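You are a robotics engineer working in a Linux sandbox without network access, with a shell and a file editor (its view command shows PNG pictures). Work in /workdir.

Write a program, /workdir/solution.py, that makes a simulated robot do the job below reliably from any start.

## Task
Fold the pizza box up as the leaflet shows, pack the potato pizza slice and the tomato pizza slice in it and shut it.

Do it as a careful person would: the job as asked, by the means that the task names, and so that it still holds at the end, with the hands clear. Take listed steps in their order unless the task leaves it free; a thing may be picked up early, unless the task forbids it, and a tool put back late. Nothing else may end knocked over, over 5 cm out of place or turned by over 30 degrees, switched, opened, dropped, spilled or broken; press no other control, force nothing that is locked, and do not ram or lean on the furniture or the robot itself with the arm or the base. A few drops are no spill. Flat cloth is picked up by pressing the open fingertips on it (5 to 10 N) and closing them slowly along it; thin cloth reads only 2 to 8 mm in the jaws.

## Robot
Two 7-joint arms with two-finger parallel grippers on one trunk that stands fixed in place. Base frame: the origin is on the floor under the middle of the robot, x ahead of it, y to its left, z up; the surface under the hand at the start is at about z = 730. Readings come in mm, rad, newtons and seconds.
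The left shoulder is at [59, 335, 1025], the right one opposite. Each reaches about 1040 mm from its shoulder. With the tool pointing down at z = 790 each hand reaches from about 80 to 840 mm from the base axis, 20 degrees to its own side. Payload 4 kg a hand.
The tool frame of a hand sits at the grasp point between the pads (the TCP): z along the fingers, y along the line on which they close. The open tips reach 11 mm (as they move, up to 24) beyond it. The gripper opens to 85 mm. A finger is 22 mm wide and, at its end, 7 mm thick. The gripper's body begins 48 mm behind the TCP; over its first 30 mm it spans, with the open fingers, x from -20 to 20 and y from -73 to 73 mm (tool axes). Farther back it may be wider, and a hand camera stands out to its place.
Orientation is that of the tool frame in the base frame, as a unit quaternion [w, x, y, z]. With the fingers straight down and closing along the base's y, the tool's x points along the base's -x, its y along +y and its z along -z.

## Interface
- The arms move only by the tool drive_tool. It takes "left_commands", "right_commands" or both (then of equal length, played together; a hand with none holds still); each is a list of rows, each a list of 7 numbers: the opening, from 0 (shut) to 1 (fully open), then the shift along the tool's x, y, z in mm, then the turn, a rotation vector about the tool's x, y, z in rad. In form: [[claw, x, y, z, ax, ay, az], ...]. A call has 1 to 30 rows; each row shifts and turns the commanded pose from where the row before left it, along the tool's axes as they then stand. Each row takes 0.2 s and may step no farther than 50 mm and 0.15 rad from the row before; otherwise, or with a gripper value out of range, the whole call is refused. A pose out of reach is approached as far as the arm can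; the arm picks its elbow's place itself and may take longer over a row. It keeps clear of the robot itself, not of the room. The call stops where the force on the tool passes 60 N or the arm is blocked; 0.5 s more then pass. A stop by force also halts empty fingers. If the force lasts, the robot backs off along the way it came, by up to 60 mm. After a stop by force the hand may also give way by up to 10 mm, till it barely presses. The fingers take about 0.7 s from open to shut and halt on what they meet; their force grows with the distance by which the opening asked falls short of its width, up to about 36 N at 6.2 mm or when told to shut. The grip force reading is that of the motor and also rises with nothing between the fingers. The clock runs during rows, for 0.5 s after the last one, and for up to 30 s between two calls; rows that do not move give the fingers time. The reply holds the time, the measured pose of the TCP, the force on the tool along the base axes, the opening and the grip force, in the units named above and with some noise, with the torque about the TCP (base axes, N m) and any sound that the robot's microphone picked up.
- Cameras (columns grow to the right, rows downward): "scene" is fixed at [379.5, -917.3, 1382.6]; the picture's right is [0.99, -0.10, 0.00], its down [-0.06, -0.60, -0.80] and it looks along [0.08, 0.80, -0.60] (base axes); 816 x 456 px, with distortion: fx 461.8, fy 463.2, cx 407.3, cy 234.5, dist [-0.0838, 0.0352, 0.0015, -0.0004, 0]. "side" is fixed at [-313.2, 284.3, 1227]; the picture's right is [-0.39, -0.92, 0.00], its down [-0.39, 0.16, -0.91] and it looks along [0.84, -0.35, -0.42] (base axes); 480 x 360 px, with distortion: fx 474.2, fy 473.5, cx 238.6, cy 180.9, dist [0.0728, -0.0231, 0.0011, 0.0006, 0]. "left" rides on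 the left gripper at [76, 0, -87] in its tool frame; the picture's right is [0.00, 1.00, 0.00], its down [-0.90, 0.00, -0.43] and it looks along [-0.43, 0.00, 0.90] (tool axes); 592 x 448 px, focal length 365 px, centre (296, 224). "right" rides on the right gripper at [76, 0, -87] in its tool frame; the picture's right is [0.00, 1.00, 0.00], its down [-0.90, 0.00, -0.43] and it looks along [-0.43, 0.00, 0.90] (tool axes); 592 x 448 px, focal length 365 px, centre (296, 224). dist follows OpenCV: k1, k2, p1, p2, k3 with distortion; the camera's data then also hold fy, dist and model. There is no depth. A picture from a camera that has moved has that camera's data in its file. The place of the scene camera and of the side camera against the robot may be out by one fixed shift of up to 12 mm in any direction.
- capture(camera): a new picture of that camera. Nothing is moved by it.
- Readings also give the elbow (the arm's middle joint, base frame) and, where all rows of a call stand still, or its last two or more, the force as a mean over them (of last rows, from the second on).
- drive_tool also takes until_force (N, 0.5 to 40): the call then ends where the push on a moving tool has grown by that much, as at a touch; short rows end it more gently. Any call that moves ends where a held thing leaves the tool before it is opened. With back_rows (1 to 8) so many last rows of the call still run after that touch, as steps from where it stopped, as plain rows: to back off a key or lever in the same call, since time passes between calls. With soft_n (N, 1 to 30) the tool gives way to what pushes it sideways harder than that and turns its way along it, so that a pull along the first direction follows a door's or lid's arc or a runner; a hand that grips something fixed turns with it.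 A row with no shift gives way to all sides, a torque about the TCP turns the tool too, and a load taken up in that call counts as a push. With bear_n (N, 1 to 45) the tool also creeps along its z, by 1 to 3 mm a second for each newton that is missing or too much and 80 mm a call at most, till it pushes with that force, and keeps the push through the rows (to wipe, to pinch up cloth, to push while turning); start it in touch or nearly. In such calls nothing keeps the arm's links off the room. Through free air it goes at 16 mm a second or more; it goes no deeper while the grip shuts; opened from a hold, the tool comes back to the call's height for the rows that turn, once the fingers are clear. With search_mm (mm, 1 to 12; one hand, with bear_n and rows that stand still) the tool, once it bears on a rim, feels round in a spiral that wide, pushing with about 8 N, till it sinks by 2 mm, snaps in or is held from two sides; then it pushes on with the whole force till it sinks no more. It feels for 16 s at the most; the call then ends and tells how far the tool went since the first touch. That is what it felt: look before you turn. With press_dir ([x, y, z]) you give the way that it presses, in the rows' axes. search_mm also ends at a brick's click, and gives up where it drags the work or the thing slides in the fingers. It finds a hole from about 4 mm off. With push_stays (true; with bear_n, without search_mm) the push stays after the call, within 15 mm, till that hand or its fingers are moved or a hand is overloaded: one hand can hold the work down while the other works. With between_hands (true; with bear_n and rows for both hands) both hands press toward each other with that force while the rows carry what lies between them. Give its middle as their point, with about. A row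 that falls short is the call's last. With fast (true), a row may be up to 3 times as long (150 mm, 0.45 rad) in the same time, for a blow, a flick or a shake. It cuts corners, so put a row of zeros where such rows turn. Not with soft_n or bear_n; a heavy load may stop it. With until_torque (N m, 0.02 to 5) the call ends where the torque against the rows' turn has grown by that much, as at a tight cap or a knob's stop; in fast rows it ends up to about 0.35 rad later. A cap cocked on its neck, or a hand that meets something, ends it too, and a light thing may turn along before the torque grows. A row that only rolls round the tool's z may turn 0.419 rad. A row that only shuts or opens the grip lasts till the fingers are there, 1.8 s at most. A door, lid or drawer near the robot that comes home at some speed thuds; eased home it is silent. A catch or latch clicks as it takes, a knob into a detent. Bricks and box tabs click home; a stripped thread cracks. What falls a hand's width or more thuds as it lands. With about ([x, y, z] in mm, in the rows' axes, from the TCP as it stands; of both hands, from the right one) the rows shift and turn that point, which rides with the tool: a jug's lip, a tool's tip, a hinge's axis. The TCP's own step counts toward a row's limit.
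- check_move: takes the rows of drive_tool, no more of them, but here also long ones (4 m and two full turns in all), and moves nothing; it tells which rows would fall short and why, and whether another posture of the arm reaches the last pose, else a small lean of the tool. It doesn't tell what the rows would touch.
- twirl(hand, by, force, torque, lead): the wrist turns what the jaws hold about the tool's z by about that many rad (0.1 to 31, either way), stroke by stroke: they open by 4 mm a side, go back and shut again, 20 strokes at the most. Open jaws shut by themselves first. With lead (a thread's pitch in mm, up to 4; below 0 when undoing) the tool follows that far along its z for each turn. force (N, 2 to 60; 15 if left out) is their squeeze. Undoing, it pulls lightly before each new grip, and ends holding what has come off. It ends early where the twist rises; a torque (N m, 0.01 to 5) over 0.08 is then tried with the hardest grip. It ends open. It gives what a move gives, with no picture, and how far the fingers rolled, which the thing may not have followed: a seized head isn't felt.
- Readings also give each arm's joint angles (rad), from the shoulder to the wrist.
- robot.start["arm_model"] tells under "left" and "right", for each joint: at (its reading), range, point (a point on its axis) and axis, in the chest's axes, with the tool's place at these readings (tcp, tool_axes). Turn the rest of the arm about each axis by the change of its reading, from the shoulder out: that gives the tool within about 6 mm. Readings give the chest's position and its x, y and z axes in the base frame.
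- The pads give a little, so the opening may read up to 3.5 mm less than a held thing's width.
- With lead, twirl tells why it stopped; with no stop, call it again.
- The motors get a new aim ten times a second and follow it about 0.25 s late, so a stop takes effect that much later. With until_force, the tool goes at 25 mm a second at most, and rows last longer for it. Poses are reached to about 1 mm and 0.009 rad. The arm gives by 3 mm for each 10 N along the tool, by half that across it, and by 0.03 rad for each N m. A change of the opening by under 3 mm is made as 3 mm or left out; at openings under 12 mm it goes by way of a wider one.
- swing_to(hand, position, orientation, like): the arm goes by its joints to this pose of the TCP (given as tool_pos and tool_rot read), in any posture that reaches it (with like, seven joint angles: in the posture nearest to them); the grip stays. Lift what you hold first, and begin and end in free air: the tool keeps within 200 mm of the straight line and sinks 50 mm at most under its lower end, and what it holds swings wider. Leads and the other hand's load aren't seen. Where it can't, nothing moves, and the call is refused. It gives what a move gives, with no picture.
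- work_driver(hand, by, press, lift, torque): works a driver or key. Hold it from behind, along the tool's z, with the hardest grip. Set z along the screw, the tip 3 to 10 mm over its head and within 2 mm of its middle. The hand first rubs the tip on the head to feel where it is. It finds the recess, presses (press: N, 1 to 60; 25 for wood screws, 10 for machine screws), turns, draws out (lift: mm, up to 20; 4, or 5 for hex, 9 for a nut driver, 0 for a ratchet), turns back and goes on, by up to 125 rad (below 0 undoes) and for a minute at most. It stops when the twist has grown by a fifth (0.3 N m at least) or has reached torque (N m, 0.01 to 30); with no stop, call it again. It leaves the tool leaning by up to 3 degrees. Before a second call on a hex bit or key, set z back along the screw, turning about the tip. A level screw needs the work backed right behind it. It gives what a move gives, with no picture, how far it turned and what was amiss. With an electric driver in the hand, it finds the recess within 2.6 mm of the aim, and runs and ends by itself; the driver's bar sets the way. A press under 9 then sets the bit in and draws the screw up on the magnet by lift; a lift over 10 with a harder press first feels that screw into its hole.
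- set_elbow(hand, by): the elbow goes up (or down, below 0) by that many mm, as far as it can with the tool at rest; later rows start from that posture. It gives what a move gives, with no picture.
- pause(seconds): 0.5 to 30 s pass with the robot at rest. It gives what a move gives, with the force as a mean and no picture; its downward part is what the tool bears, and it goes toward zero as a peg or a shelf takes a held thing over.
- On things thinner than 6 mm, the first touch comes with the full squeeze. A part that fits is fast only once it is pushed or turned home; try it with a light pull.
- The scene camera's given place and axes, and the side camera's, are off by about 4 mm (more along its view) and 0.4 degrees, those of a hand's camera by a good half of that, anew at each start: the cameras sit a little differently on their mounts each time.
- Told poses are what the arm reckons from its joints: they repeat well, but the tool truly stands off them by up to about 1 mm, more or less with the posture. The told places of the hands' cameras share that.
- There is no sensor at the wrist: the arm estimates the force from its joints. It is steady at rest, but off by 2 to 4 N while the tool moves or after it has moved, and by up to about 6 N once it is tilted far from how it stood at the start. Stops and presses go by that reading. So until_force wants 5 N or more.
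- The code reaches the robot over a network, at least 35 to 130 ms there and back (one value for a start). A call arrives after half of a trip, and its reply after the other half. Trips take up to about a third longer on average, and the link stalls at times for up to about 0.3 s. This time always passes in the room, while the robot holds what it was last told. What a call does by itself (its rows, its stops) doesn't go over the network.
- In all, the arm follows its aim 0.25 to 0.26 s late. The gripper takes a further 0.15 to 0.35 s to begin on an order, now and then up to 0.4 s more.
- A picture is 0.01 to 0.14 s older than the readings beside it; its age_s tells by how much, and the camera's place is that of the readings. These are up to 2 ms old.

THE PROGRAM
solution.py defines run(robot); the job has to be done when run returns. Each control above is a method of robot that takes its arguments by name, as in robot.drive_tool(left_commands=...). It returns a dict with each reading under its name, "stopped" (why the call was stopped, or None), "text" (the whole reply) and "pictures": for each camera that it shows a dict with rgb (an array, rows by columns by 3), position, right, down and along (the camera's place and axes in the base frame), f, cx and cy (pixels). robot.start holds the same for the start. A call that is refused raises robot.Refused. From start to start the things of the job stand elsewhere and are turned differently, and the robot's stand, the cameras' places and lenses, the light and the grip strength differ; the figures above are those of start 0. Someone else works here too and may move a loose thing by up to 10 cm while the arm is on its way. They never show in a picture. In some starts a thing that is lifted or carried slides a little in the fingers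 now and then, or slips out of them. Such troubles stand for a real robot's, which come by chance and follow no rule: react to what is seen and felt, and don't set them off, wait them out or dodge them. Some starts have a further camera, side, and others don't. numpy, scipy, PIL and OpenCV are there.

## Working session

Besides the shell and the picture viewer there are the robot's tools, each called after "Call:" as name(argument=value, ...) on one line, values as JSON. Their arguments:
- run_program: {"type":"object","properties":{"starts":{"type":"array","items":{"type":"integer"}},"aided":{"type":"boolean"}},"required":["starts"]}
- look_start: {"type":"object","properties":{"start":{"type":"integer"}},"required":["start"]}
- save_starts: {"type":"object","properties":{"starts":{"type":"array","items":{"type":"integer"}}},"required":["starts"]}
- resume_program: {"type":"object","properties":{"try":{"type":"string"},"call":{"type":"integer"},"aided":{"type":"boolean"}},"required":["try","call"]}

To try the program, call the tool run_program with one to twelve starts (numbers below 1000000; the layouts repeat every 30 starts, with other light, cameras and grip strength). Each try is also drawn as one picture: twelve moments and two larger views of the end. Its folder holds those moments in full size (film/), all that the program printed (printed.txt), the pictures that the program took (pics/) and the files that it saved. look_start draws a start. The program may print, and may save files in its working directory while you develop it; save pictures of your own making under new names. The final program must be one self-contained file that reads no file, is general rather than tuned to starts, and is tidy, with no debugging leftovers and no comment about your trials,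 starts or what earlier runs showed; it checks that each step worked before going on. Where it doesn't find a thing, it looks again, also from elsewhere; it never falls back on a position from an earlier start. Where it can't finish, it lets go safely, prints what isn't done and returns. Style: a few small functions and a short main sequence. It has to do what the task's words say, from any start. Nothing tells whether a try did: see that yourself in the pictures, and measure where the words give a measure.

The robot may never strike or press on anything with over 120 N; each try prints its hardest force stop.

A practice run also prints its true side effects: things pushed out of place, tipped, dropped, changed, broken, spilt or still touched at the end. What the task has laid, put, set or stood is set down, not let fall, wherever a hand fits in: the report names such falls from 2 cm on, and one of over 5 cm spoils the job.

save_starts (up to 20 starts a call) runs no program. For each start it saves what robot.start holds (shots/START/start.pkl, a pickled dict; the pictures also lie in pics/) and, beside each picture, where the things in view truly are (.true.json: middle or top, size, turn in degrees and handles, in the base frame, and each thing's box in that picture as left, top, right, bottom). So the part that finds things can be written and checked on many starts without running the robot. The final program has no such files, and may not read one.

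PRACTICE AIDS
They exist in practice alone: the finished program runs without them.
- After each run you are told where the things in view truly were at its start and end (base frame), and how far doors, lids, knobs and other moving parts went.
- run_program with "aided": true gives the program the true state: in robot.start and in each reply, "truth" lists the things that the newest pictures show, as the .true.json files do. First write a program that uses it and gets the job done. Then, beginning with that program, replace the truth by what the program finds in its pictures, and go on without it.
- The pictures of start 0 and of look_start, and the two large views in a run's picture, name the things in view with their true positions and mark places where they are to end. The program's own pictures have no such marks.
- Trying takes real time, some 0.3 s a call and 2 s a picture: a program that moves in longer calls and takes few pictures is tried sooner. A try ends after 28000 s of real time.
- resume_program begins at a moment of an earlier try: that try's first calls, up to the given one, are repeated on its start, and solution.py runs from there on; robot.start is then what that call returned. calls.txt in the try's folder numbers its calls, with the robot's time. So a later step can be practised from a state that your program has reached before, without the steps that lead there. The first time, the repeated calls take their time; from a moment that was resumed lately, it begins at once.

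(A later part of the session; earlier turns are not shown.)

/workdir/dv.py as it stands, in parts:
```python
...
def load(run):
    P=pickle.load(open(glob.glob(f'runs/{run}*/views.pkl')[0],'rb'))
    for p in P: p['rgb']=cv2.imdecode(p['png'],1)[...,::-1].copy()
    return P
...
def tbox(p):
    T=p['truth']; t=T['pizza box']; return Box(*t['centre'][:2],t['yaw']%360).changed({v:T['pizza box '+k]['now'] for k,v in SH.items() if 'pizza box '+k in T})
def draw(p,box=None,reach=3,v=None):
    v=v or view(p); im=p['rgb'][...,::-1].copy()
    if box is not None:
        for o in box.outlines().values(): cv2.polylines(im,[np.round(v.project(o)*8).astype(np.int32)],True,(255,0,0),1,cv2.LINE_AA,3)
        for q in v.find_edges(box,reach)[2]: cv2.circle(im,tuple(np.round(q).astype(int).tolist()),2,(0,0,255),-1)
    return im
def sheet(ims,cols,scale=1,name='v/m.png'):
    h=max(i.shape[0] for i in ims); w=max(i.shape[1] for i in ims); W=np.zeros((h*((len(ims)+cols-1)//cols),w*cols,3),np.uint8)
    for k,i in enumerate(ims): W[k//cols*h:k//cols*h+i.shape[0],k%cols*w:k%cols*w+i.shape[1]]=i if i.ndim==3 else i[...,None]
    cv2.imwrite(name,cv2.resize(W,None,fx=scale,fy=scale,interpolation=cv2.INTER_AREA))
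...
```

Call:
run_program(starts=[11,3,20,25], aided=true)

```text
start 11: the program ran to its end; ended at 613 s after 263 calls; force stops 3, the hardest at 72 N; side effects: pizza box flap is still touched; picture: runs/047_start11/film.png
truly, at the start (base frame, mm): pizza box middle [505.0, 9.0, 731.0], turned 139.0 degrees; potato pizza slice middle [655.0, 275.0, 754.0], turned 163.0 degrees; pizza box inside top [504.0, 8.0, 733.0], turned 139.0 degrees; tomato pizza slice middle [570.0, 303.0, 754.0], turned 158.0 degrees; pizza box right back ear middle [345.0, -5.0, 731.0], turned to 0.0 degrees (shut 90.0, open 0.0); pizza box back wall middle [428.0, -79.0, 731.0], turned to -0.0 degrees (shut 90.0, open 0.0); pizza box right lid wing middle [276.0, -99.0, 731.0], turned to 0.0 degrees (shut 90.0, open 0.0); pizza box lid middle [355.0, -163.0, 731.0], turned to 0.0 degrees (shut 90.0, open 0.0); pizza box right side middle [421.0, 83.0, 731.0], turned to 0.0 degrees (shut 90.0, open 0.0); pizza box left back ear middle [513.0, -152.0, 731.0], turned to 0.0 degrees (shut 90.0, open 0.0); pizza box left lid wing middle [430.0, -232.0, 731.0], turned to 0.0 degrees (shut 90.0, open 0.0); small serving board middle [613.0, 289.0, 736.0], turned 161.0 degrees; pizza box left side middle [589.0, -64.0, 731.0], turned to -0.0 degrees (shut 90.0, open 0.0); pizza box lid flap middle [285.0, -244.0, 731.0], turned to 0.0 degrees (shut 90.0, open 0.0); pizza box right front ear middle [498.0, 171.0, 731.0], turned to -0.0 degrees (shut 90.0, open 0.0); pizza box front wall middle [582.0, 97.0, 731.0], turned to -0.0 degrees (shut 90.0, open 0.0)
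truly, at the end (base frame, mm): pizza box middle [473.0, 226.0, 799.0], turned 83.0 degrees; potato pizza slice middle [655.0, 275.0, 754.0], turned 163.0 degrees; pizza box inside top [471.0, 227.0, 800.0], turned 83.0 degrees; tomato pizza slice middle [570.0, 303.0, 754.0], turned 158.0 degrees; pizza box inner wall middle [554.0, 213.0, 880.0], turned to 73.0 degrees (shut 90.0, open 0.0); pizza box wall top middle [579.0, 210.0, 875.0], turned to 34.2 degrees (shut 90.0, open 0.0); pizza box right front ear middle [558.0, 279.0, 859.0], turned to 85.8 degrees (shut 90.0, open 0.0); pizza box front wall middle [570.0, 213.0, 848.0], turned to 50.5 degrees (shut 90.0, open 0.0); pizza box left front ear middle [542.0, 150.0, 852.0], turned to 86.3 degrees (shut 90.0, open 0.0); pizza box right side middle [477.0, 318.0, 828.0], turned to 75.0 degrees (shut 90.0, open 0.0); pizza box left side middle [455.0, 134.0, 818.0], turned to 74.7 degrees (shut 90.0, open 0.0); pizza box right back ear middle [387.0, 303.0, 808.0], turned to 87.8 degrees (shut 90.0, open 0.0); pizza box left back ear middle [374.0, 171.0, 802.0], turned to 92.9 degrees (shut 90.0, open 0.0); pizza box back wall middle [362.0, 241.0, 766.0], turned to -2.5 degrees (shut 90.0, open 0.0); small serving board middle [613.0, 289.0, 736.0], turned 161.0 degrees
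truly, parts that move: pizza box right back ear turns from 90 (shut) to 0 (open) degrees: 0 at the start, -12.9 to 164.7 on the way, 87.8 at the end; pizza box back wall turns from 90 (shut) to 0 (open) degrees: -0 at the start, -7 to 0.3 on the way, -2.5 at the end; pizza box right lid wing turns from 90 (shut) to 0 (open) degrees: 0 at the start, -1 to 0.2 on the way, -1 at the end; pizza box lid turns from 90 (shut) to 0 (open) degrees: 0 at the start, -9.3 to 0.1 on the way, -4.1 at the end; pizza box right side turns from 90 (shut) to 0 (open) degrees: 0 at the start, 0 to 141 on the way, 75 at the end; pizza box left back ear turns from 90 (shut) to 0 (open) degrees: 0 at the start, -13.1 to 164.5 on the way, 92.9 at the end; pizza box left lid wing turns from 90 (shut) to 0 (open) degrees: 0 at the start, 0 to 0.6 on the way, 0.4 at the end; pizza box left side turns from 90 (shut) to 0 (open) degrees: -0 at the start, -0 to 141.2 on the way, 74.7 at the end
Not done: the box is nowhere to be seen

start 3: the program ran to its end; ended at 505 s after 236 calls; force stops 0; side effects: none; picture: runs/047_start3/film.png
truly, at the start (base frame, mm): pizza box middle [418.0, -243.0, 731.0], turned -167.0 degrees; potato pizza slice middle [481.0, 109.0, 754.0], turned 98.0 degrees; pizza box inside top [419.0, -244.0, 733.0], turned -167.0 degrees; tomato pizza slice middle [471.0, 198.0, 754.0], turned 93.0 degrees; pizza box left side middle [527.0, -218.0, 731.0], turned to 0.0 degrees (shut 90.0, open 0.0); pizza box left back ear middle [553.0, -331.0, 731.0], turned to 0.0 degrees (shut 90.0, open 0.0); pizza box back wall middle [444.0, -356.0, 731.0], turned to -0.0 degrees (shut 90.0, open 0.0); pizza box left front ear middle [501.0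, -103.0, 731.0], turned to -0.0 degrees (shut 90.0, open 0.0); pizza box front wall middle [393.0, -129.0, 731.0], turned to -0.0 degrees (shut 90.0, open 0.0); pizza box right side middle [310.0, -267.0, 731.0], turned to 0.0 degrees (shut 90.0, open 0.0); pizza box wall top middle [387.0, -101.0, 731.0], turned to -0.0 degrees (shut 90.0, open 0.0); small serving board middle [476.0, 154.0, 736.0], turned 96.0 degrees; pizza box right back ear middle [335.0, -380.0, 731.0], turned to 0.0 degrees (shut 90.0, open 0.0); pizza box inner wall middle [380.0, -74.0, 731.0], turned to 0.0 degrees (shut 90.0, open 0.0); pizza box left lid wing middle [568.0, -446.0, 731.0], turned to 0.0 degrees (shut 90.0, open 0.0); pizza box lid middle [469.0, -465.0, 731.0], turned to 0.0 degrees (shut 90.0, open 0.0)
truly, at the end (base frame, mm): pizza box middle [424.0, -189.0, 731.0], turned -179.0 degrees; potato pizza slice middle [481.0, 109.0, 754.0], turned 98.0 degrees; pizza box inside top [424.0, -190.0, 733.0], turned -179.0 degrees; tomato pizza slice middle [471.0, 198.0, 754.0], turned 93.0 degrees; pizza box wall top middle [422.0, -100.0, 782.0], turned to 88.0 degrees (shut 90.0, open 0.0); pizza box front wall middle [422.0, -97.0, 757.0], turned to 89.4 degrees (shut 90.0, open 0.0); pizza box inner wall middle [422.0, -104.0, 757.0], turned to 91.2 degrees (shut 90.0, open 0.0); pizza box right front ear middle [364.0, -101.0, 757.0], turned to 89.6 degrees (shut 90.0, open 0.0); pizza box left front ear middle [480.0, -99.0, 757.0], turned to 89.6 degrees (shut 90.0, open 0.0); pizza box right side middle [337.0, -191.0, 757.0], turned to 89.1 degrees (shut 90.0, open 0.0); pizza box left side middle [511.0, -187.0, 757.0], turned to 89.1 degrees (shut 90.0, open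 0.0); pizza box lid flap middle [430.0, -451.0, 889.0], turned to 58.6 degrees (shut 90.0, open 0.0); pizza box right back ear middle [367.0, -279.0, 757.0], turned to 87.9 degrees (shut 90.0, open 0.0); pizza box left back ear middle [485.0, -277.0, 757.0], turned to 87.4 degrees (shut 90.0, open 0.0); pizza box left lid wing middle [513.0, -377.0, 828.0], turned to 82.3 degrees (shut 90.0, open 0.0); pizza box right lid wing middle [344.0, -381.0, 828.0], turned to 82.2 degrees (shut 90.0, open 0.0)
truly, parts that move: pizza box left side turns from 90 (shut) to 0 (open) degrees: 0 at the start, 0 to 142 on the way, 89.1 at the end; pizza box left back ear turns from 90 (shut) to 0 (open) degrees: 0 at the start, -14.7 to 162.5 on the way, 87.4 at the end; pizza box back wall turns from 90 (shut) to 0 (open) degrees: -0 at the start, -1.2 to 90.5 on the way, 26.6 at the end; pizza box left front ear turns from 90 (shut) to 0 (open) degrees: -0 at the start, -14.7 to 159.7 on the way, 89.6 at the end; pizza box front wall turns from 90 (shut) to 0 (open) degrees: -0 at the start, -0.4 to 90.6 on the way, 89.4 at the end; pizza box right side turns from 90 (shut) to 0 (open) degrees: 0 at the start, 0 to 142 on the way, 89.1 at the end; pizza box wall top turns from 90 (shut) to 0 (open) degrees: -0 at the start, -1.8 to 89 on the way, 88 at the end; pizza box right back ear turns from 90 (shut) to 0 (open) degrees: 0 at the start, -14.7 to 164.8 on the way, 87.9 at the end

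start 20: the program ran to its end; ended at 146 s after 75 calls; force stops 0; side effects: none; picture: runs/047_start20/film.png
truly, at the start (base frame, mm): pizza box middle [463.0, -88.0, 731.0], turned -167.0 degrees; potato pizza slice middle [658.0, 297.0, 754.0], turned -146.0 degrees; pizza box inside top [463.0, -90.0, 733.0], turned -167.0 degrees; tomato pizza slice middle [582.0, 248.0, 754.0], turned -151.0 degrees; small serving board middle [620.0, 272.0, 736.0], turned -148.0 degrees; pizza box right side middle [354.0, -113.0, 731.0], turned to 0.0 degrees (shut 90.0, open 0.0); pizza box back wall middle [489.0, -202.0, 731.0], turned to -0.0 degrees (shut 90.0, open 0.0); pizza box right back ear middle [380.0, -226.0, 731.0], turned to 0.0 degrees (shut 90.0, open 0.0); pizza box left side middle [572.0, -64.0, 731.0], turned to 0.0 degrees (shut 90.0, open 0.0); pizza box front wall middle [437.0, 26.0, 731.0], turned to -0.0 degrees (shut 90.0, open 0.0); pizza box inner wall middle [425.0, 80.0, 731.0], turned to 0.0 degrees (shut 90.0, open 0.0); pizza box left front ear middle [546.0, 51.0, 731.0], turned to -0.0 degrees (shut 90.0, open 0.0); pizza box left back ear middle [598.0, -177.0, 731.0], turned to 0.0 degrees (shut 90.0, open 0.0); pizza box right front ear middle [328.0, 2.0, 731.0], turned to -0.0 degrees (shut 90.0, open 0.0); pizza box wall top middle [431.0, 53.0, 731.0], turned to -0.0 degrees (shut 90.0, open 0.0); pizza box lid middle [514.0, -311.0, 731.0], turned to 0.0 degrees (shut 90.0, open 0.0)
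truly, at the end (base frame, mm): pizza box middle [470.0, -89.0, 731.0], turned -172.0 degrees; potato pizza slice middle [658.0, 297.0, 754.0], turned -146.0 degrees; pizza box inside top [470.0, -90.0, 733.0], turned -172.0 degrees; tomato pizza slice middle [582.0, 248.0, 754.0], turned -151.0 degrees; pizza box front wall middle [454.0, 27.0, 732.0], turned to 0.2 degrees (shut 90.0, open 0.0); pizza box back wall middle [487.0, -204.0, 732.0], turned to 0.0 degrees (shut 90.0, open 0.0); pizza box wall top middle [449.0, 55.0, 732.0], turned to -0.0 degrees (shut 90.0, open 0.0); pizza box inner wall middle [445.0, 83.0, 732.0], turned to -0.0 degrees (shut 90.0, open 0.0); pizza box lid middle [503.0, -315.0, 732.0], turned to -0.0 degrees (shut 90.0, open 0.0); pizza box right front ear middle [343.0, 12.0, 732.0], turned to 0.0 degrees (shut 90.0, open 0.0); pizza box left back ear middle [597.0, -188.0, 732.0], turned to 0.1 degrees (shut 90.0, open 0.0); pizza box left front ear middle [564.0, 44.0, 732.0], turned to -0.0 degrees (shut 90.0, open 0.0); pizza box right back ear middle [376.0, -220.0, 732.0], turned to 0.2 degrees (shut 90.0, open 0.0); pizza box left lid wing middle [604.0, -303.0, 732.0], turned to 0.0 degrees (shut 90.0, open 0.0); pizza box right lid wing middle [403.0, -332.0, 732.0], turned to 0.0 degrees (shut 90.0, open 0.0); pizza box right side middle [360.0, -105.0, 732.0], turned to 0.1 degrees (shut 90.0, open 0.0)
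truly, parts that move: pizza box right side turns from 90 (shut) to 0 (open) degrees: 0 at the start, 0 to 0.1 on the way, 0.1 at the end; pizza box back wall turns from 90 (shut) to 0 (open) degrees: -0 at the start, -0 to 0.1 on the way, 0 at the end; pizza box right back ear turns from 90 (shut) to 0 (open) degrees: 0 at the start, 0 to 0.2 on the way, 0.2 at the end; pizza box left side turns from 90 (shut) to 0 (open) degrees: 0 at the start, 0 to 0.2 on the way, 0.2 at the end; pizza box front wall turns from 90 (shut) to 0 (open) degrees: -0 at the start, -0 to 0.3 on the way, 0.2 at the end; pizza box inner wall turns from 90 (shut) to 0 (open) degrees: 0 at the start, 0 to 0 on the way, -0 at the end; pizza box left front ear turns from 90 (shut) to 0 (open) degrees: -0 at the start, -0 to -0 on the way, -0 at the end; pizza box left back ear turns from 90 (shut) to 0 (open) degrees: 0 at the start, 0 to 0.1 on the way, 0.1 at the end
Not done: a side is not up

start 25: the program ran to its end; ended at 561 s after 252 calls; force stops 0; side effects: none; picture: runs/047_start25/film.png
truly, at the start (base frame, mm): pizza box middle [415.0, -196.0, 731.0], turned 170.0 degrees; potato pizza slice middle [382.0, 163.0, 754.0], turned 102.0 degrees; pizza box inside top [414.0, -197.0, 733.0], turned 170.0 degrees; tomato pizza slice middle [367.0, 252.0, 754.0], turned 97.0 degrees; pizza box leaflet middle [701.0, -183.0, 863.0], turned -91.0 degrees; pizza box left side middle [525.0, -214.0, 731.0], turned to 0.0 degrees (shut 90.0, open 0.0); pizza box left front ear middle [544.0, -99.0, 731.0], turned to -0.0 degrees (shut 90.0, open 0.0); pizza box left back ear middle [505.0, -329.0, 731.0], turned to 0.0 degrees (shut 90.0, open 0.0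); pizza box front wall middle [434.0, -81.0, 731.0], turned to -0.0 degrees (shut 90.0, open 0.0); pizza box back wall middle [395.0, -311.0, 731.0], turned to -0.0 degrees (shut 90.0, open 0.0); pizza box wall top middle [439.0, -53.0, 731.0], turned to -0.0 degrees (shut 90.0, open 0.0); pizza box inner wall middle [444.0, -25.0, 731.0], turned to 0.0 degrees (shut 90.0, open 0.0); pizza box right side middle [304.0, -177.0, 731.0], turned to 0.0 degrees (shut 90.0, open 0.0); small serving board middle [375.0, 207.0, 736.0], turned 100.0 degrees; pizza box right front ear middle [324.0, -61.0, 731.0], turned to -0.0 degrees (shut 90.0, open 0.0); pizza box right back ear middle [285.0, -291.0, 731.0], turned to 0.0 degrees (shut 90.0, open 0.0)
truly, at the end (base frame, mm): pizza box middle [429.0, -211.0, 731.0], turned 174.0 degrees; potato pizza slice middle [382.0, 163.0, 754.0], turned 102.0 degrees; pizza box inside top [428.0, -213.0, 733.0], turned 174.0 degrees; tomato pizza slice middle [367.0, 252.0, 754.0], turned 97.0 degrees; pizza box wall top middle [437.0, -123.0, 782.0], turned to 83.2 degrees (shut 90.0, open 0.0); pizza box inner wall middle [437.0, -127.0, 758.0], turned to 95.9 degrees (shut 90.0, open 0.0); pizza box front wall middle [438.0, -119.0, 757.0], turned to 89.5 degrees (shut 90.0, open 0.0); pizza box right front ear middle [380.0, -117.0, 757.0], turned to 89.6 degrees (shut 90.0, open 0.0); pizza box left front ear middle [495.0, -129.0, 757.0], turned to 89.6 degrees (shut 90.0, open 0.0); pizza box right side middle [342.0, -202.0, 757.0], turned to 88.8 degrees (shut 90.0, open 0.0); pizza box left side middle [515.0, -220.0, 757.0], turned to 88.8 degrees (shut 90.0, open 0.0); pizza box right back ear middle [361.0, -294.0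, 757.0], turned to 88.0 degrees (shut 90.0, open 0.0); pizza box left back ear middle [478.0, -305.0, 757.0], turned to 88.1 degrees (shut 90.0, open 0.0); pizza box leaflet middle [701.0, -183.0, 863.0], turned -91.0 degrees; pizza box back wall middle [417.0, -327.0, 736.0], turned to 11.0 degrees (shut 90.0, open 0.0); pizza box lid flap middle [398.0, -510.0, 833.0], turned to 59.1 degrees (shut 90.0, open 0.0)
truly, parts that move: pizza box left side turns from 90 (shut) to 0 (open) degrees: 0 at the start, 0 to 141.7 on the way, 88.8 at the end; pizza box left front ear turns from 90 (shut) to 0 (open) degrees: -0 at the start, -14.2 to 162.2 on the way, 89.6 at the end; pizza box left back ear turns from 90 (shut) to 0 (open) degrees: 0 at the start, -14.2 to 161.6 on the way, 88.1 at the end; pizza box front wall turns from 90 (shut) to 0 (open) degrees: -0 at the start, -0.3 to 91.3 on the way, 89.5 at the end; pizza box back wall turns from 90 (shut) to 0 (open) degrees: -0 at the start, -2 to 90.5 on the way, 11 at the end; pizza box wall top turns from 90 (shut) to 0 (open) degrees: -0 at the start, -0.5 to 84.7 on the way, 83.2 at the end; pizza box inner wall turns from 90 (shut) to 0 (open) degrees: 0 at the start, 0 to 149.2 on the way, 95.9 at the end; pizza box right side turns from 90 (shut) to 0 (open) degrees: 0 at the start, 0 to 142.6 on the way, 88.8 at the end
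Not done: the lid's flap is not folded
```

```bash
cd /workdir; for s in 11 3 20 25; do echo "--- $s"; ./lg 047_start$s 230 | grep -E '==|!|J7|Err|END' | sed 's/ pic [0-9]*//; s/ sup [0-9]*//; s/e++=8[0-9]\/8[0-9] //; s/e+-=8[0-9]\/8[0-9] //; s/e-+=8[0-9]\/8[0-9] //; s/e--=8[0-9]\/8[0-9]//' | cut -c1-170; done
```

```text
--- 11
== survey call 16 real 70 at 508,11,139 err 1,4,-0 ::
== inspect call 23 real 112 at 474,-13,162 err 1,3,1 ::
== inspect call 30 real 136 at 464,-18,169 err 1,3,0 ::
== inspect call 37 real 158 at 460,-19,171 err -0,2,1 ::
== calibrate call 46 real 184 at 460,-19,171 err 0,2,1 ::
== inspect call 58 real 253 at 461,-19,170 err 1,2,0 :: s+=73/72
== inspect call 72 real 347 at 463,-21,169 err 0,2,0 :: s+=73/72 s-=73/73
== inspect call 84 real 421 at 463,-23,168 err 1,3,-0 :: s+=64/64 e++=41/90 s-=65/64 e-+=41/90
== inspect call 96 real 497 at 464,-23,162 err 1,-2,1 :: s+=72/72 e++=86/90 s-=69/68 e-+=86/95
== inspect call 108 real 569 at 465,-19,162 err 0,1,1 :: s+=69/68 e++=86/90 s-=69/68 e-+=86/94 e--=40/89
== inspect call 117 real 610 at 466,-18,162 err 0,2,1 :: s+=69/68 e++=86/90 s-=70/70 e-+=86/94 e--=86/92
== inspect call 133 real 697 at 466,-22,163 err 0,-2,0 :: inner=73/76 s+=69/68 s-=70/70 e-+=86/94 e--=86/92
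[284] raise_fro:5 L(1,-162,52) w60.5 J7 2.93 | 0,-2,0
   ! stopped in row 13 (left hand): the force on the tool passed its limit at 64 N (the readings are from after the stop)
== inspect call 153 real 817 at 464,-21,163 err 1,-2,0 :: front=48/52 inner=74/77 s+=74/73 s-=74/73 e-+=86/94 e--=86/92
   ! stopped in row 5 (left hand): the held thing left the tool
   ! stopped in row 9 (left hand): the force on the tool passed its limit at 60 N (the readings are from after the stop)
== inspect call 171 real 940 at 457,-29,160 err 1,-2,1 :: front=49/52 inner=75/77 s+=73/73 e++=86/90 s-=73/72 e-+=86/95 e--=86/91
   ! stopped in row 8 (left hand): the force on the tool passed its limit at 72 N (the readings are from after the stop)
== inspect call 189 real 1052 at 454,-34,159 err 1,-1,1 :: front=49/52 inner=75/77 s+=73/73 e++=86/90 s-=73/73 e-+=86/95 
   ! stopped in row 6 (left hand): the held thing left the tool
   ! the left upper arm leant on something, up to 7 N
   ! the left upper arm leant on something, up to 6 N
   ! the left upper arm leant on something, up to 9 N
   ! the left upper arm leant on something, up to 9 N
   ! the left upper arm leant on something, up to 6 N
   ! the left upper arm leant on something, up to 5 N
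END s-=75 s+=75 e--=86 e+-=86 e-+=93 e++=88 front=50 top=34 inner=73 back=-2 lid=-4 w-=0 w+=-1 flap=-1
--- 3
== survey call 16 real 42 at 419,-240,193 err 1,3,0 ::
== inspect call 23 real 74 at 433,-252,190 err 3,-1,-1 ::
== inspect call 30 real 100 at 434,-251,189 err 3,-0,-1 ::
== inspect call 37 real 124 at 435,-251,188 err 3,-1,0 ::
== calibrate call 46 real 153 at 432,-250,188 err 0,1,0 ::
== inspect call 58 real 220 at 431,-250,187 err 0,1,-0 ::
== inspect call 70 real 288 at 430,-250,187 err 0,1,0 :: s+=74/73
== inspect call 84 real 382 at 429,-253,185 err -0,1,-0 :: s+=73/73
== inspect call 98 real 477 at 430,-255,184 err 1,1,0 :: s+=73/73 s-=74/73
== inspect call 110 real 552 at 432,-257,184 err 1,1,0 :: s+=68/68 s-=67/66 e-+=86/88
== inspect call 122 real 619 at 432,-257,184 err -0,1,0 :: s+=69/69 s-=70/69 
== inspect call 138 real 702 at 432,-259,184 err -0,0,0 :: inner=80/79 s+=69/69 s-=70/69 
   ! heard: click, click stopped in row 3 (left hand): the held thing left the tool
== inspect call 168 real 908 at 433,-258,184 err 1,-0,-0 :: front=91/89 top=80/88 inner=100/91 s+=89/89 e+-=86/90 s-=90/89 e--=86/90
== inspect call 175 real 938 at 421,-197,182 err 0,-1,-0 :: front=92/89 top=80/88 inner=100/91 s+=89/89 e+-=86/90 s-=90/89 e--=86/90
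== inspect call 182 real 963 at 421,-185,181 err 1,-1,-0 :: front=92/89 top=80/88 inner=100/91 s+=90/89 e+-=86/90 s-=90/89 e--=86/90
== inspect call 199 real 1099 at 422,-186,182 err 0,0,-1 :: front=92/89 top=80/88 inner=100/91 back=37/38 lid=18/16 s+=89/89 e+-=86/90 s-=90/89 e--=85/90
== inspect call 212 real 1179 at 423,-187,182 err 1,-0,0 :: front=91/89 top=80/88 inner=100/91 back=40/39 lid=13/14 flap=-9/-10 s+=89/89 e+-=86/90 s-=90/89 w-=84/82 e--=8
[454] fold_wing:11 R(128,231,169) w80.8 J7 3.00 | 1,-0,0
== inspect call 225 real 1260 at 423,-187,182 err 0,-0,0 :: front=91/89 top=80/88 inner=100/91 back=40/39 lid=11/12 flap=-13/-14 s+=89/89 w+=83/82 e+-=85/90 s-=90/89 w-=8
== inspect call 236 real 1316 at 425,-189,181 err 1,-0,-0 :: front=91/89 top=80/88 inner=100/91 back=29/27 lid=13/15 flap=59/59 s+=89/89 w+=83/82 e+-=85/90 s-=90/89 w-=85
END s-=89 s+=89 e--=90 e+-=90 e-+=87 e++=88 front=89 top=88 inner=91 back=27 lid=15 w-=82 w+=82 flap=59
--- 20
== survey call 16 real 66 at 462,-88,193 err -0,0,0 ::
== calibrate call 25 real 98 at 463,-88,193 err -0,0,0 ::
== inspect call 37 real 163 at 464,-88,192 err -0,1,0 ::
== inspect call 49 real 229 at 467,-88,191 err -0,0,-1 ::
== inspect call 61 real 295 at 469,-88,189 err -1,1,-0 ::
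== inspect call 73 real 359 at 470,-88,188 err -0,1,-0 ::
END s-=0 s+=0 e--=-0 e+-=0 e-+=0 e++=0 front=0 top=-0 inner=-0 back=0 lid=-0 w-=0 w+=0 flap=0
--- 25
== survey call 16 real 42 at 415,-198,171 err 0,-2,-1 ::
== inspect call 23 real 73 at 423,-197,175 err 1,1,-0 ::
== calibrate call 32 real 103 at 422,-198,176 err -0,-0,-1 ::
== inspect call 44 real 171 at 420,-198,176 err 0,0,-1 :: s+=74/73 e++=0/-3 e+-=0/-3
== inspect call 58 real 271 at 421,-200,174 err 1,0,-0 :: s+=74/73 e++=0/-3 e+-=0/-3 s-=74/73
== inspect call 70 real 348 at 421,-202,174 err 0,-1,-0 :: s+=69/68 e+-=0/-3 s-=69/67 e-+=86/88
== inspect call 82 real 420 at 421,-202,174 err 0,-1,-0 :: s+=69/69 s-=70/69 
== inspect call 98 real 494 at 422,-203,174 err 1,-2,-0 :: inner=78/78 s+=69/69 s-=70/69 
   ! stopped in row 13 (left hand): the held thing left the tool
   ! stopped in row 4 (left hand): the held thing left the tool
   ! heard: click, click stopped in row 3 (left hand): the held thing left the tool
== inspect call 130 real 675 at 423,-204,175 err 1,-2,-1 :: front=90/90 top=80/84 inner=100/96 s+=89/89 e+-=86/90 s-=90/89 e--=86/90
== inspect call 147 real 816 at 424,-205,175 err 0,-1,-1 :: front=91/90 top=80/84 inner=100/96 back=36/38 lid=17/15 s+=89/89 e+-=86/90 s-=89/89 e--=86/90
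== inspect call 160 real 920 at 425,-206,175 err 1,-1,-1 :: front=91/90 top=80/83 inner=100/96 back=35/36 lid=17/15 flap=-9/-9 s+=89/89 e+-=85/90 s-=89/89 w-=83/82 e--=86
[349] fold_wing:11 R(128,240,162) w80.8 J7 2.94 | 1,-1,-1
== inspect call 173 real 1015 at 426,-208,175 err 0,-1,-1 :: front=92/90 top=80/83 inner=100/96 back=34/36 lid=17/15 flap=-10/-10 s+=90/89 w+=82/82 e+-=85/90 s-=89/89 w-=
== inspect call 184 real 1080 at 427,-209,175 err 1,-1,-1 :: front=91/90 top=80/83 inner=100/96 back=30/26 lid=20/15 flap=6/59 s+=89/89 w+=93/82 e+-=84/90 s-=90/89 w-=97/
== survey call 225 real 1282 at 430,-210,175 err 3,-1,-1 :: front=91/90 top=80/83 inner=100/96 back=30/19 lid=20/14 flap=6/59 s+=89/89 w+=93/82 e+-=84/90 s-=90/89 w-=97/8
== inspect call 228 real 1292 at 427,-210,174 err 0,-1,-0 :: front=91/90 top=80/83 inner=100/96 back=30/19 lid=20/14 flap=-0/59 s+=89/89 w+=104/82 e+-=85/90 s-=89/89 w-=1
== inspect call 239 real 1342 at 428,-211,174 err 1,-2,-0 :: front=91/90 top=80/83 inner=100/96 back=28/15 lid=18/13 flap=-0/59 s+=89/89 w+=103/82 e+-=85/90 s-=89/89 w-=1
== inspect call 250 real 1394 at 429,-213,175 err 0,-2,-1 :: front=90/90 top=80/83 inner=100/96 back=26/11 lid=17/14 flap=3/59 s+=89/89 w+=102/82 e+-=83/90 s-=89/89 w-=10
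END s-=89 s+=89 e--=90 e+-=90 e-+=88 e++=88 front=90 top=83 inner=96 back=11 lid=14 w-=82 w+=82 flap=59
```

```bash
cd /workdir; for s in 20 3 25 11; do echo "-- $s"; ./lg 047_start$s 130 | grep -E 'pry|anchor:1[23]|lift_wall' | grep -B1 -A2 'pry:5' | grep -v '^--' | head -$([ $s = 20 ] && echo 8 || echo 16); done
```

```text
-- 20
[51] anchor:12 R(0,25,9) e(-3,0,13) F(2,3,30) | -0,0,0
[57] pry:5 L(147,-25,0) e(10,0,2) F(13,-2,5) | -0,0,0
[60] pry:12 L(124,-25,36) | -3,1,-1
[61] lift_wall:3 L(162,-26,22) | -3,1,-1
[75] anchor:12 R(-1,26,9) e(-4,1,13) F(2,3,28) | -0,1,0
[81] pry:5 L(146,-26,0) e(9,-1,2) F(13,-3,5) | -2,1,-1
[83] pry:12 L(121,-25,37) | -5,2,-2
[85] lift_wall:3 L(159,-25,23) | -5,2,-2
-- 3
[67] anchor:12 R(0,26,9) e(-3,1,13) F(-3,3,33) | 0,1,0
[74] pry:5 L(148,-25,1) e(11,0,3) F(15,-1,7) | 0,1,0
[77] pry:12 L(123,-25,36) | -1,0,-1
[78] lift_wall:3 L(162,-25,22) | -1,0,-1
[93] anchor:12 R(-0,26,9) e(-4,1,14) F(-4,-0,32) | 0,1,-0
[100] pry:5 L(148,-24,1) e(11,1,3) F(15,-1,8) | 0,1,-0
[102] pry:12 L(132,-24,37) e(8,1,1) F(12,2,5) | -0,0,-0 s+=47
[104] lift_wall:3 L(162,-25,23) | -0,0,-0 s+=19
[118] anchor:12 L(-3,-23,10) e(1,2,18) F(7,-9,31) | -1,3,0
[130] pry:5 R(-145,29,1) e(-8,4,2) F(-16,5,0) | 2,5,-1
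[133] pry:12 R(-121,25,36) | 4,6,-2
[134] lift_wall:3 R(-159,25,22) | 4,6,-2
[156] anchor:12 L(-1,-22,10) e(2,3,20) F(8,-10,33) | -1,3,-0
[168] pry:5 R(-146,28,1) e(-9,3,2) F(-16,4,2) | 1,5,-1
[171] pry:12 R(-127,28,39) e(-4,2,3) F(-9,4,4) | 1,5,-1 s-=53
[172] lift_wall:3 R(-160,25,22) | 1,5,-1 s-=23
-- 25
[48] anchor:12 R(-0,25,9) e(-3,0,14) F(-4,2,33) | -0,-0,-1
[54] pry:5 L(148,-25,0) e(11,0,2) F(17,-5,8) | -0,-0,-1
[56] pry:12 L(133,-25,37) e(8,-0,0) F(12,-4,4) | -0,-0,-1 s+=46
[58] lift_wall:3 L(161,-25,22) | -0,-0,-1 s+=19
[72] anchor:12 L(-2,-23,9) e(2,2,19) F(7,-7,31) | -1,2,-1
[84] pry:5 R(-147,29,1) e(-10,4,3) F(-18,1,0) | 1,3,-2
[87] pry:12 R(-129,28,39) e(-6,3,3) F(-11,2,4) | 1,3,-2 s-=50
[88] lift_wall:3 R(-161,25,22) | 1,3,-2 s-=21
[137] anchor:12 R(-0,30,8) e(-0,0,12) F(0,4,28) | 0,-1,-0
[171] pry:5 L(-1,-209,0) e(-1,-12,2) F(1,-18,9) | 0,-2,-0
[173] pry:12 L(-1,-195,35) e(-1,-9,1) F(1,-13,4) | 0,-2,-0 top=4 inner=42
[175] lift_wall:3 L(0,-224,22) | 0,-2,-0 top=-0 inner=16
[268] anchor:12 L(-2,27,9) e(-1,1,19) F(9,-6,27) | -1,-0,-1
[272] pry:5 R(-0,368,1) e(0,5,2) F(0,7,5) | -1,-0,-1
[276] pry:12 R(0,311,146) e(0,3,1) F(-0,5,2) | -1,-0,-1 lid=42 flap=3
[318] anchor:12 L(0,1,9) e(0,1,12) F(5,-3,18) | 0,-1,-1
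-- 11
[84] anchor:12 R(-1,26,9) e(-4,1,14) F(-2,3,29) | 0,2,1
[90] pry:5 L(147,-26,0) e(10,-1,2) F(19,3,10) | 0,2,1
[93] pry:12 L(124,-25,36) | -2,2,-0 s+=6
[94] lift_wall:3 L(162,-26,22) | -2,2,-0
[108] anchor:12 L(-2,-24,9) e(2,1,14) F(13,-4,31) | -1,3,0
[120] pry:5 R(-148,27,1) e(-11,3,2) F(-18,-1,-0) | -1,4,-1
[123] pry:12 R(-131,28,38) e(-7,3,2) F(-11,3,2) | 0,4,-1 s-=49
[124] lift_wall:3 R(-162,25,22) | -1,4,-1 s-=21
[230] anchor:12 R(0,30,8) e(0,0,11) F(2,5,24) | 0,1,1
[255] pry:5 L(-0,-209,0) e(-0,-13,2) F(2,-15,5) | -1,-1,1
[258] pry:12 L(0,-191,35) e(0,-4,0) F(1,1,0) | -1,-1,1 inner=20
[259] lift_wall:3 L(1,-224,22) | -1,-1,1 inner=14
```

```bash
cd /workdir; ./lg 047_start11 140 | sed -n '/inspect call 72/,/inspect call 153/p' | grep -vE 'go_to_vie|anchor:[89]' 
```

```text
== inspect call 72 pic 24 real 347 at 463,-21,169 sup 134 err 0,2,0 :: s+=73/72 s-=73/73
[144] anchor:12 L(0,-30,8) e(0,0,11) F(6,-3,23) | 0,2,0
[146] fold_ears:9 R(128,126,23) | 0,2,0
[152] fold_ears:10 R(80,60,24) w14.5 | -1,2,0 s+=90 e++=165
[154] fold_ears:13 R(79,99,81) w60.5 | -1,3,0 s+=64 e++=90
[157] fold_ears:9 R(-126,126,22) | -1,3,0
[163] fold_ears:10 R(-82,61,25) e(-2,1,2) F(-3,-0,0) w14.7 | -1,4,0 s-=90 e-+=164
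[165] fold_ears:13 R(-79,99,80) w60.9 | -1,5,-1 s-=64 e-+=90
== inspect call 84 pic 26 real 421 at 463,-23,168 sup 120 err 1,3,-0 :: s+=64/64 e++=41/90 s-=65/64 e-+=41/90
[173] anchor:12 L(-0,-29,8) e(-0,1,11) F(8,-1,23) | -0,3,-0
[175] fold_ears:9 R(128,127,24) | -0,3,-0
[181] fold_ears:10 R(83,62,24) e(3,2,1) F(4,2,3) w18.1 | -2,-4,-6 s+=95 e++=155
[183] fold_ears:13 R(79,99,81) w60.5 | -2,-3,-6 s+=72 e++=90
[186] fold_ears:9 R(-127,126,23) | -2,-3,-6
[191] fold_ears:10 R(-79,61,23) w16.0 | -2,-3,-6 s-=87 e-+=164
[194] fold_ears:13 R(-79,98,80) w60.5 | -2,-3,-6 s-=68 e-+=95
== inspect call 96 pic 28 real 497 at 464,-23,162 sup 128 err 1,-2,1 :: s+=72/72 e++=86/90 s-=69/68 e-+=86/95
[201] anchor:12 R(-0,30,8) e(-0,-0,12) F(1,7,26) | 1,-2,1
[204] fold_ears:9 L(127,-126,23) | 1,-2,1
[209] fold_ears:10 L(80,-60,23) w16.4 | -0,-3,1 s+=90 e+-=162
[212] fold_ears:13 L(79,-99,81) w60.9 | -0,-3,1 s+=68 e+-=88
[214] fold_ears:9 L(-126,-126,23) | -0,-3,1
[220] fold_ears:10 L(-80,-60,23) w14.7 | -0,-3,1 s-=90 e--=165
[223] fold_ears:13 L(-79,-98,79) w60.5 | -0,-3,1 s-=68 e--=89
== inspect call 108 pic 30 real 569 at 465,-19,162 sup 109 err 0,1,1 :: s+=69/68 e++=86/90 e+-=86/88 s-=69/68 e-+=86/94 e--=40/89
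[230] anchor:12 R(0,30,8) e(0,0,11) F(2,5,24) | 0,1,1
[232] fold_ears:9 L(-128,-126,23) | 0,1,1
[238] fold_ears:10 L(-79,-61,23) w16.4 | 0,1,1 s-=91 e--=161
[240] fold_ears:13 L(-79,-99,80) w60.1 | 0,1,1 s-=70 e--=92
== inspect call 117 pic 32 real 610 at 466,-18,162 sup 123 err 0,2,1 :: s+=69/68 e++=86/90 e+-=86/88 s-=70/70 e-+=86/94 e--=86/92
[246] crease_in:6 L(-0,-248,172) e(-0,1,2) F(0,2,0) | 0,2,1
[249] crease_in:8 R(-0,-154,14) | 0,2,1
[250] crease_in:9 R(0,-156,10) e(0,2,13) F(3,7,22) | 0,-1,1
[253] crease_in:10 L(-0,-216,4) | -1,-1,1
[255] pry:5 L(-0,-209,0) e(-0,-13,2) F(2,-15,5) | -1,-1,1
[258] pry:12 L(0,-191,35) e(0,-4,0) F(1,1,0) | -1,-1,1 inner=20
[259] lift_wall:3 L(1,-224,22) | -1,-1,1 inner=14
[260] crease_in:13 R(1,-113,96) | -0,1,1
[264] anchor:12 R(-1,34,8) e(-0,-1,13) F(1,2,26) | -0,1,1
[269] push_over:5 L(-1,-130,17) e(-1,-2,2) F(0,-2,4) | -0,1,1 top=10 inner=147
[271] push_over:8 L(-0,-192,100) | -0,1,1 top=1 inner=76
== inspect call 133 pic 34 real 697 at 466,-22,163 sup 127 err 0,-2,0 :: inner=73/76 s+=69/68 e++=86/89 e+-=86/88 s-=70/70 e-+=86/94 e--=86/
[284] raise_fro:5 L(1,-162,52) w60.5 J7 2.93 | 0,-2,0
[288] anchor:12 R(-0,35,8) e(0,0,12) F(2,5,27) | 0,-2,0
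[289] raise_fro:9 L(0,-134,26) w60.5 | 0,-2,0
[290] raise_fro:10 L(-0,-128,25) e(-0,-5,-0) F(2,-9,1) w62.4 | 0,-2,0 inner=89
[293] raise_fro:11 L(-0,-115,55) e(-0,-2,1) F(4,-3,4) w68.0 | 0,-2,0 front=39 inner=85
[297] raise_fro:13 L(-0,-85,61) w42.8 | 0,-2,0 e--=94 e+-=96 front=87 top=-1 inner=68
[298] roll_inne:10 L(-1,-78,57) e(-1,3,4) F(2,1,8) w38.4 | 0,-2,0 s-=72 s+=71 e--=107 e+-=109 front=94 inner=71
[300] roll_inne:11 R(0,35,11) | 0,-2,0
[302] roll_inne:12 R(0,96,68) w84.8 | 0,-2,0 inner=75
[304] roll_inne:13 R(-0,95,35) e(-0,-1,3) F(0,-1,5) w68.5 | 0,-2,0 s+=92 e--=105 e+-=106 front=91 top=3
   ! stopped in row 13 (left hand): the force on the tool passed its limit at 64 N (the readings are from after the stop)
[307] roll_inne:15 L(-2,-73,62) e(2,1,4) F(3,2,7) w8.4 | 0,-2,0 s-=76 e--=100 e+-=101 front=85 inner=86
[310] back_off:8 L(-3,-76,166) w27.9 | 0,-2,0 s-=73 e--=92 front=52 inner=77
[313] back_off:8 R(-1,96,173) w65.9 | 2,-2,0 s+=73 e+-=88
== inspect call 153 pic 36 real 817 at 464,-21,163 sup 119 err 1,-2,0 :: front=48/52 inner=74/77 s+=74/73 e++=86/88 e+-=86/88 s-=74/73 e-+=8
```

```bash
cd /workdir; grep -h '== inspect call \(84\|133\)' runs/047_start11/log.txt | cut -c1-50;  grep -h '== inspect call 184' runs/047_start25/log.txt | cut -c1-50; python3 - <<'E'
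from dv import *
A=load('047_start11'); B=load('047_start25')
import re
n=int(re.search(r'call 184 pic (\d+)',open('runs/047_start25/log.txt').read()).group(1))
ps=[A[25],A[32],A[33],B[n-2],B[n-1],A[24]]
sheet([draw(p,tbox(p)) for p in ps],3,0.9)
E
for s in 3 25; do ./lg 047_start$s 140 | grep -E 'raise_fro|roll_inne|seat_tabs'; done
```

```text
== inspect call 84 pic 26 real 421 at 463,-23,168 
== inspect call 133 pic 34 real 697 at 466,-22,163
== inspect call 184 pic 36 real 1080 at 427,-209,1
[284] raise_fro:5 L(1,-161,54) w60.8 | -0,0,0
[289] raise_fro:9 L(-0,-135,24) w60.8 | -0,0,0
[290] raise_fro:10 L(-0,-125,25) e(-0,-3,-0) F(-1,-5,2) w61.2 | -0,0,0
[293] raise_fro:11 L(0,-115,54) w65.6 | -0,0,0 front=29 inner=83
[296] raise_fro:13 L(0,-86,60) w42.8 | -0,0,0 e--=90 front=79 inner=78
[298] roll_inne:10 L(0,-78,58) e(0,3,6) F(2,-1,6) w37.2 | -0,0,0 e--=105 e+-=105 front=90 inner=76
[299] roll_inne:11 R(0,37,10) | -0,0,0
[302] roll_inne:12 R(0,96,68) w85.2 | -0,0,0 s-=71 s+=71 inner=77
[304] roll_inne:13 R(-1,96,36) e(-1,0,3) F(1,2,6) w68.8 | -0,0,0 s-=92 s+=92 e--=89 e+-=89 front=82 inner=93
[308] roll_inne:15 L(-0,-85,29) e(-0,3,5) F(1,2,10) w17.6 | -0,-2,0 e-+=85 e++=85 front=91 top=17 inner=138
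[310] seat_tabs:8 L(-2,-84,22) e(-2,-0,8) F(1,-2,15) w22.4 | -0,-2,0
[316] seat_tabs:9 L(-0,-90,10) e(-0,-2,1) F(1,-1,6) w9.2 | -0,-3,0 top=56 inner=123
[319] seat_tabs:11 R(-51,-86,68) | -0,0,0
[321] seat_tabs:12 L(-0,-88,9) w12.0 | 1,-2,0 s-=89 s+=89 top=53
[324] seat_tabs:15 R(-51,-87,57) e(-1,-0,3) F(-1,0,10) | 1,-1,0 top=57
[325] seat_tabs:15 R(-51,-87,57) e(-1,-0,9) F(3,1,20) | 1,-1,0 inner=120
[326] seat_tabs:15 R(-51,-87,56) e(-1,-0,12) F(4,2,25) | -0,-1,0 top=69 inner=110
[330] seat_tabs:15 R(-51,-87,54) e(-1,0,14) F(5,4,33) | -0,-1,0 tilt1 top=83 inner=97
[332] seat_tabs:18 L(-0,-88,9) w40.4 | -0,-1,0 tilt1 top=89 inner=92
[335] seat_tabs:19 R(-20,60,149) | -0,-1,0
[336] seat_tabs:20 L(-1,-88,99) w40.4 | -0,-1,0
[198] raise_fro:5 L(1,-163,53) w60.8 | 1,-2,-0
[203] raise_fro:9 L(0,-134,25) w60.8 | 1,-2,-0
[204] raise_fro:10 L(0,-127,25) e(0,-4,0) F(3,-6,1) w62.0 | 1,-2,-0 inner=81
[207] raise_fro:11 L(0,-115,54) e(0,-2,1) F(4,-1,3) w66.8 | 1,-1,-0 front=31 inner=87
[210] raise_fro:13 L(-0,-86,59) w43.2 | 1,-1,-0 e--=91 e+-=91 front=81 inner=75
[212] roll_inne:10 L(0,-78,58) e(0,3,5) F(1,1,6) w38.0 | 1,-1,-0 s+=70 e--=106 e+-=106 front=91
[214] roll_inne:11 R(0,36,11) | 1,-1,-0
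[216] roll_inne:12 R(-0,97,68) w85.2 | 1,-1,-0 s-=71
[218] roll_inne:13 R(-1,95,37) e(-1,-1,5) F(-0,1,9) w68.0 | 1,-1,-0 s-=92 s+=92 e--=90 e+-=90 front=84 inner=91
[223] roll_inne:15 L(0,-85,28) e(-0,2,4) F(0,1,6) w17.6 | 1,-1,-0 front=91 top=19 inner=137
[226] seat_tabs:8 L(-2,-83,21) e(-2,0,7) F(-1,-1,12) w22.0 | 1,-1,-0
[231] seat_tabs:9 L(1,-91,9) e(1,-3,0) F(2,-3,5) w10.4 | 1,-4,-0 e-+=86 e++=86 top=52 inner=125
[234] seat_tabs:11 R(-50,-88,67) | -0,0,-0 tilt1 top=58 inner=122
[236] seat_tabs:12 L(0,-88,9) w12.4 | 1,-1,-0 tilt1 s-=89 s+=89 top=52
[238] seat_tabs:15 R(-50,-87,58) e(-0,0,4) F(-1,0,6) | 1,-1,-0 top=57
[241] seat_tabs:15 R(-50,-87,57) e(-0,-0,9) F(4,5,20) | 1,-1,-0 tilt1 top=59 inner=119
[243] seat_tabs:15 R(-51,-87,56) e(-1,-0,12) F(5,6,25) | 1,-1,-0 tilt1 top=63 inner=116
[246] seat_tabs:15 R(-51,-87,55) e(-1,-0,14) F(5,5,29) | -0,-1,-0 tilt1 top=81 inner=99
[248] seat_tabs:18 L(0,-88,9) w40.4 | -0,-1,-0 tilt2 top=85 inner=96 back=-2
[251] seat_tabs:19 R(-21,60,148) | -0,-1,-0
[252] seat_tabs:20 L(-1,-88,100) w40.4 | -0,-1,-0
```

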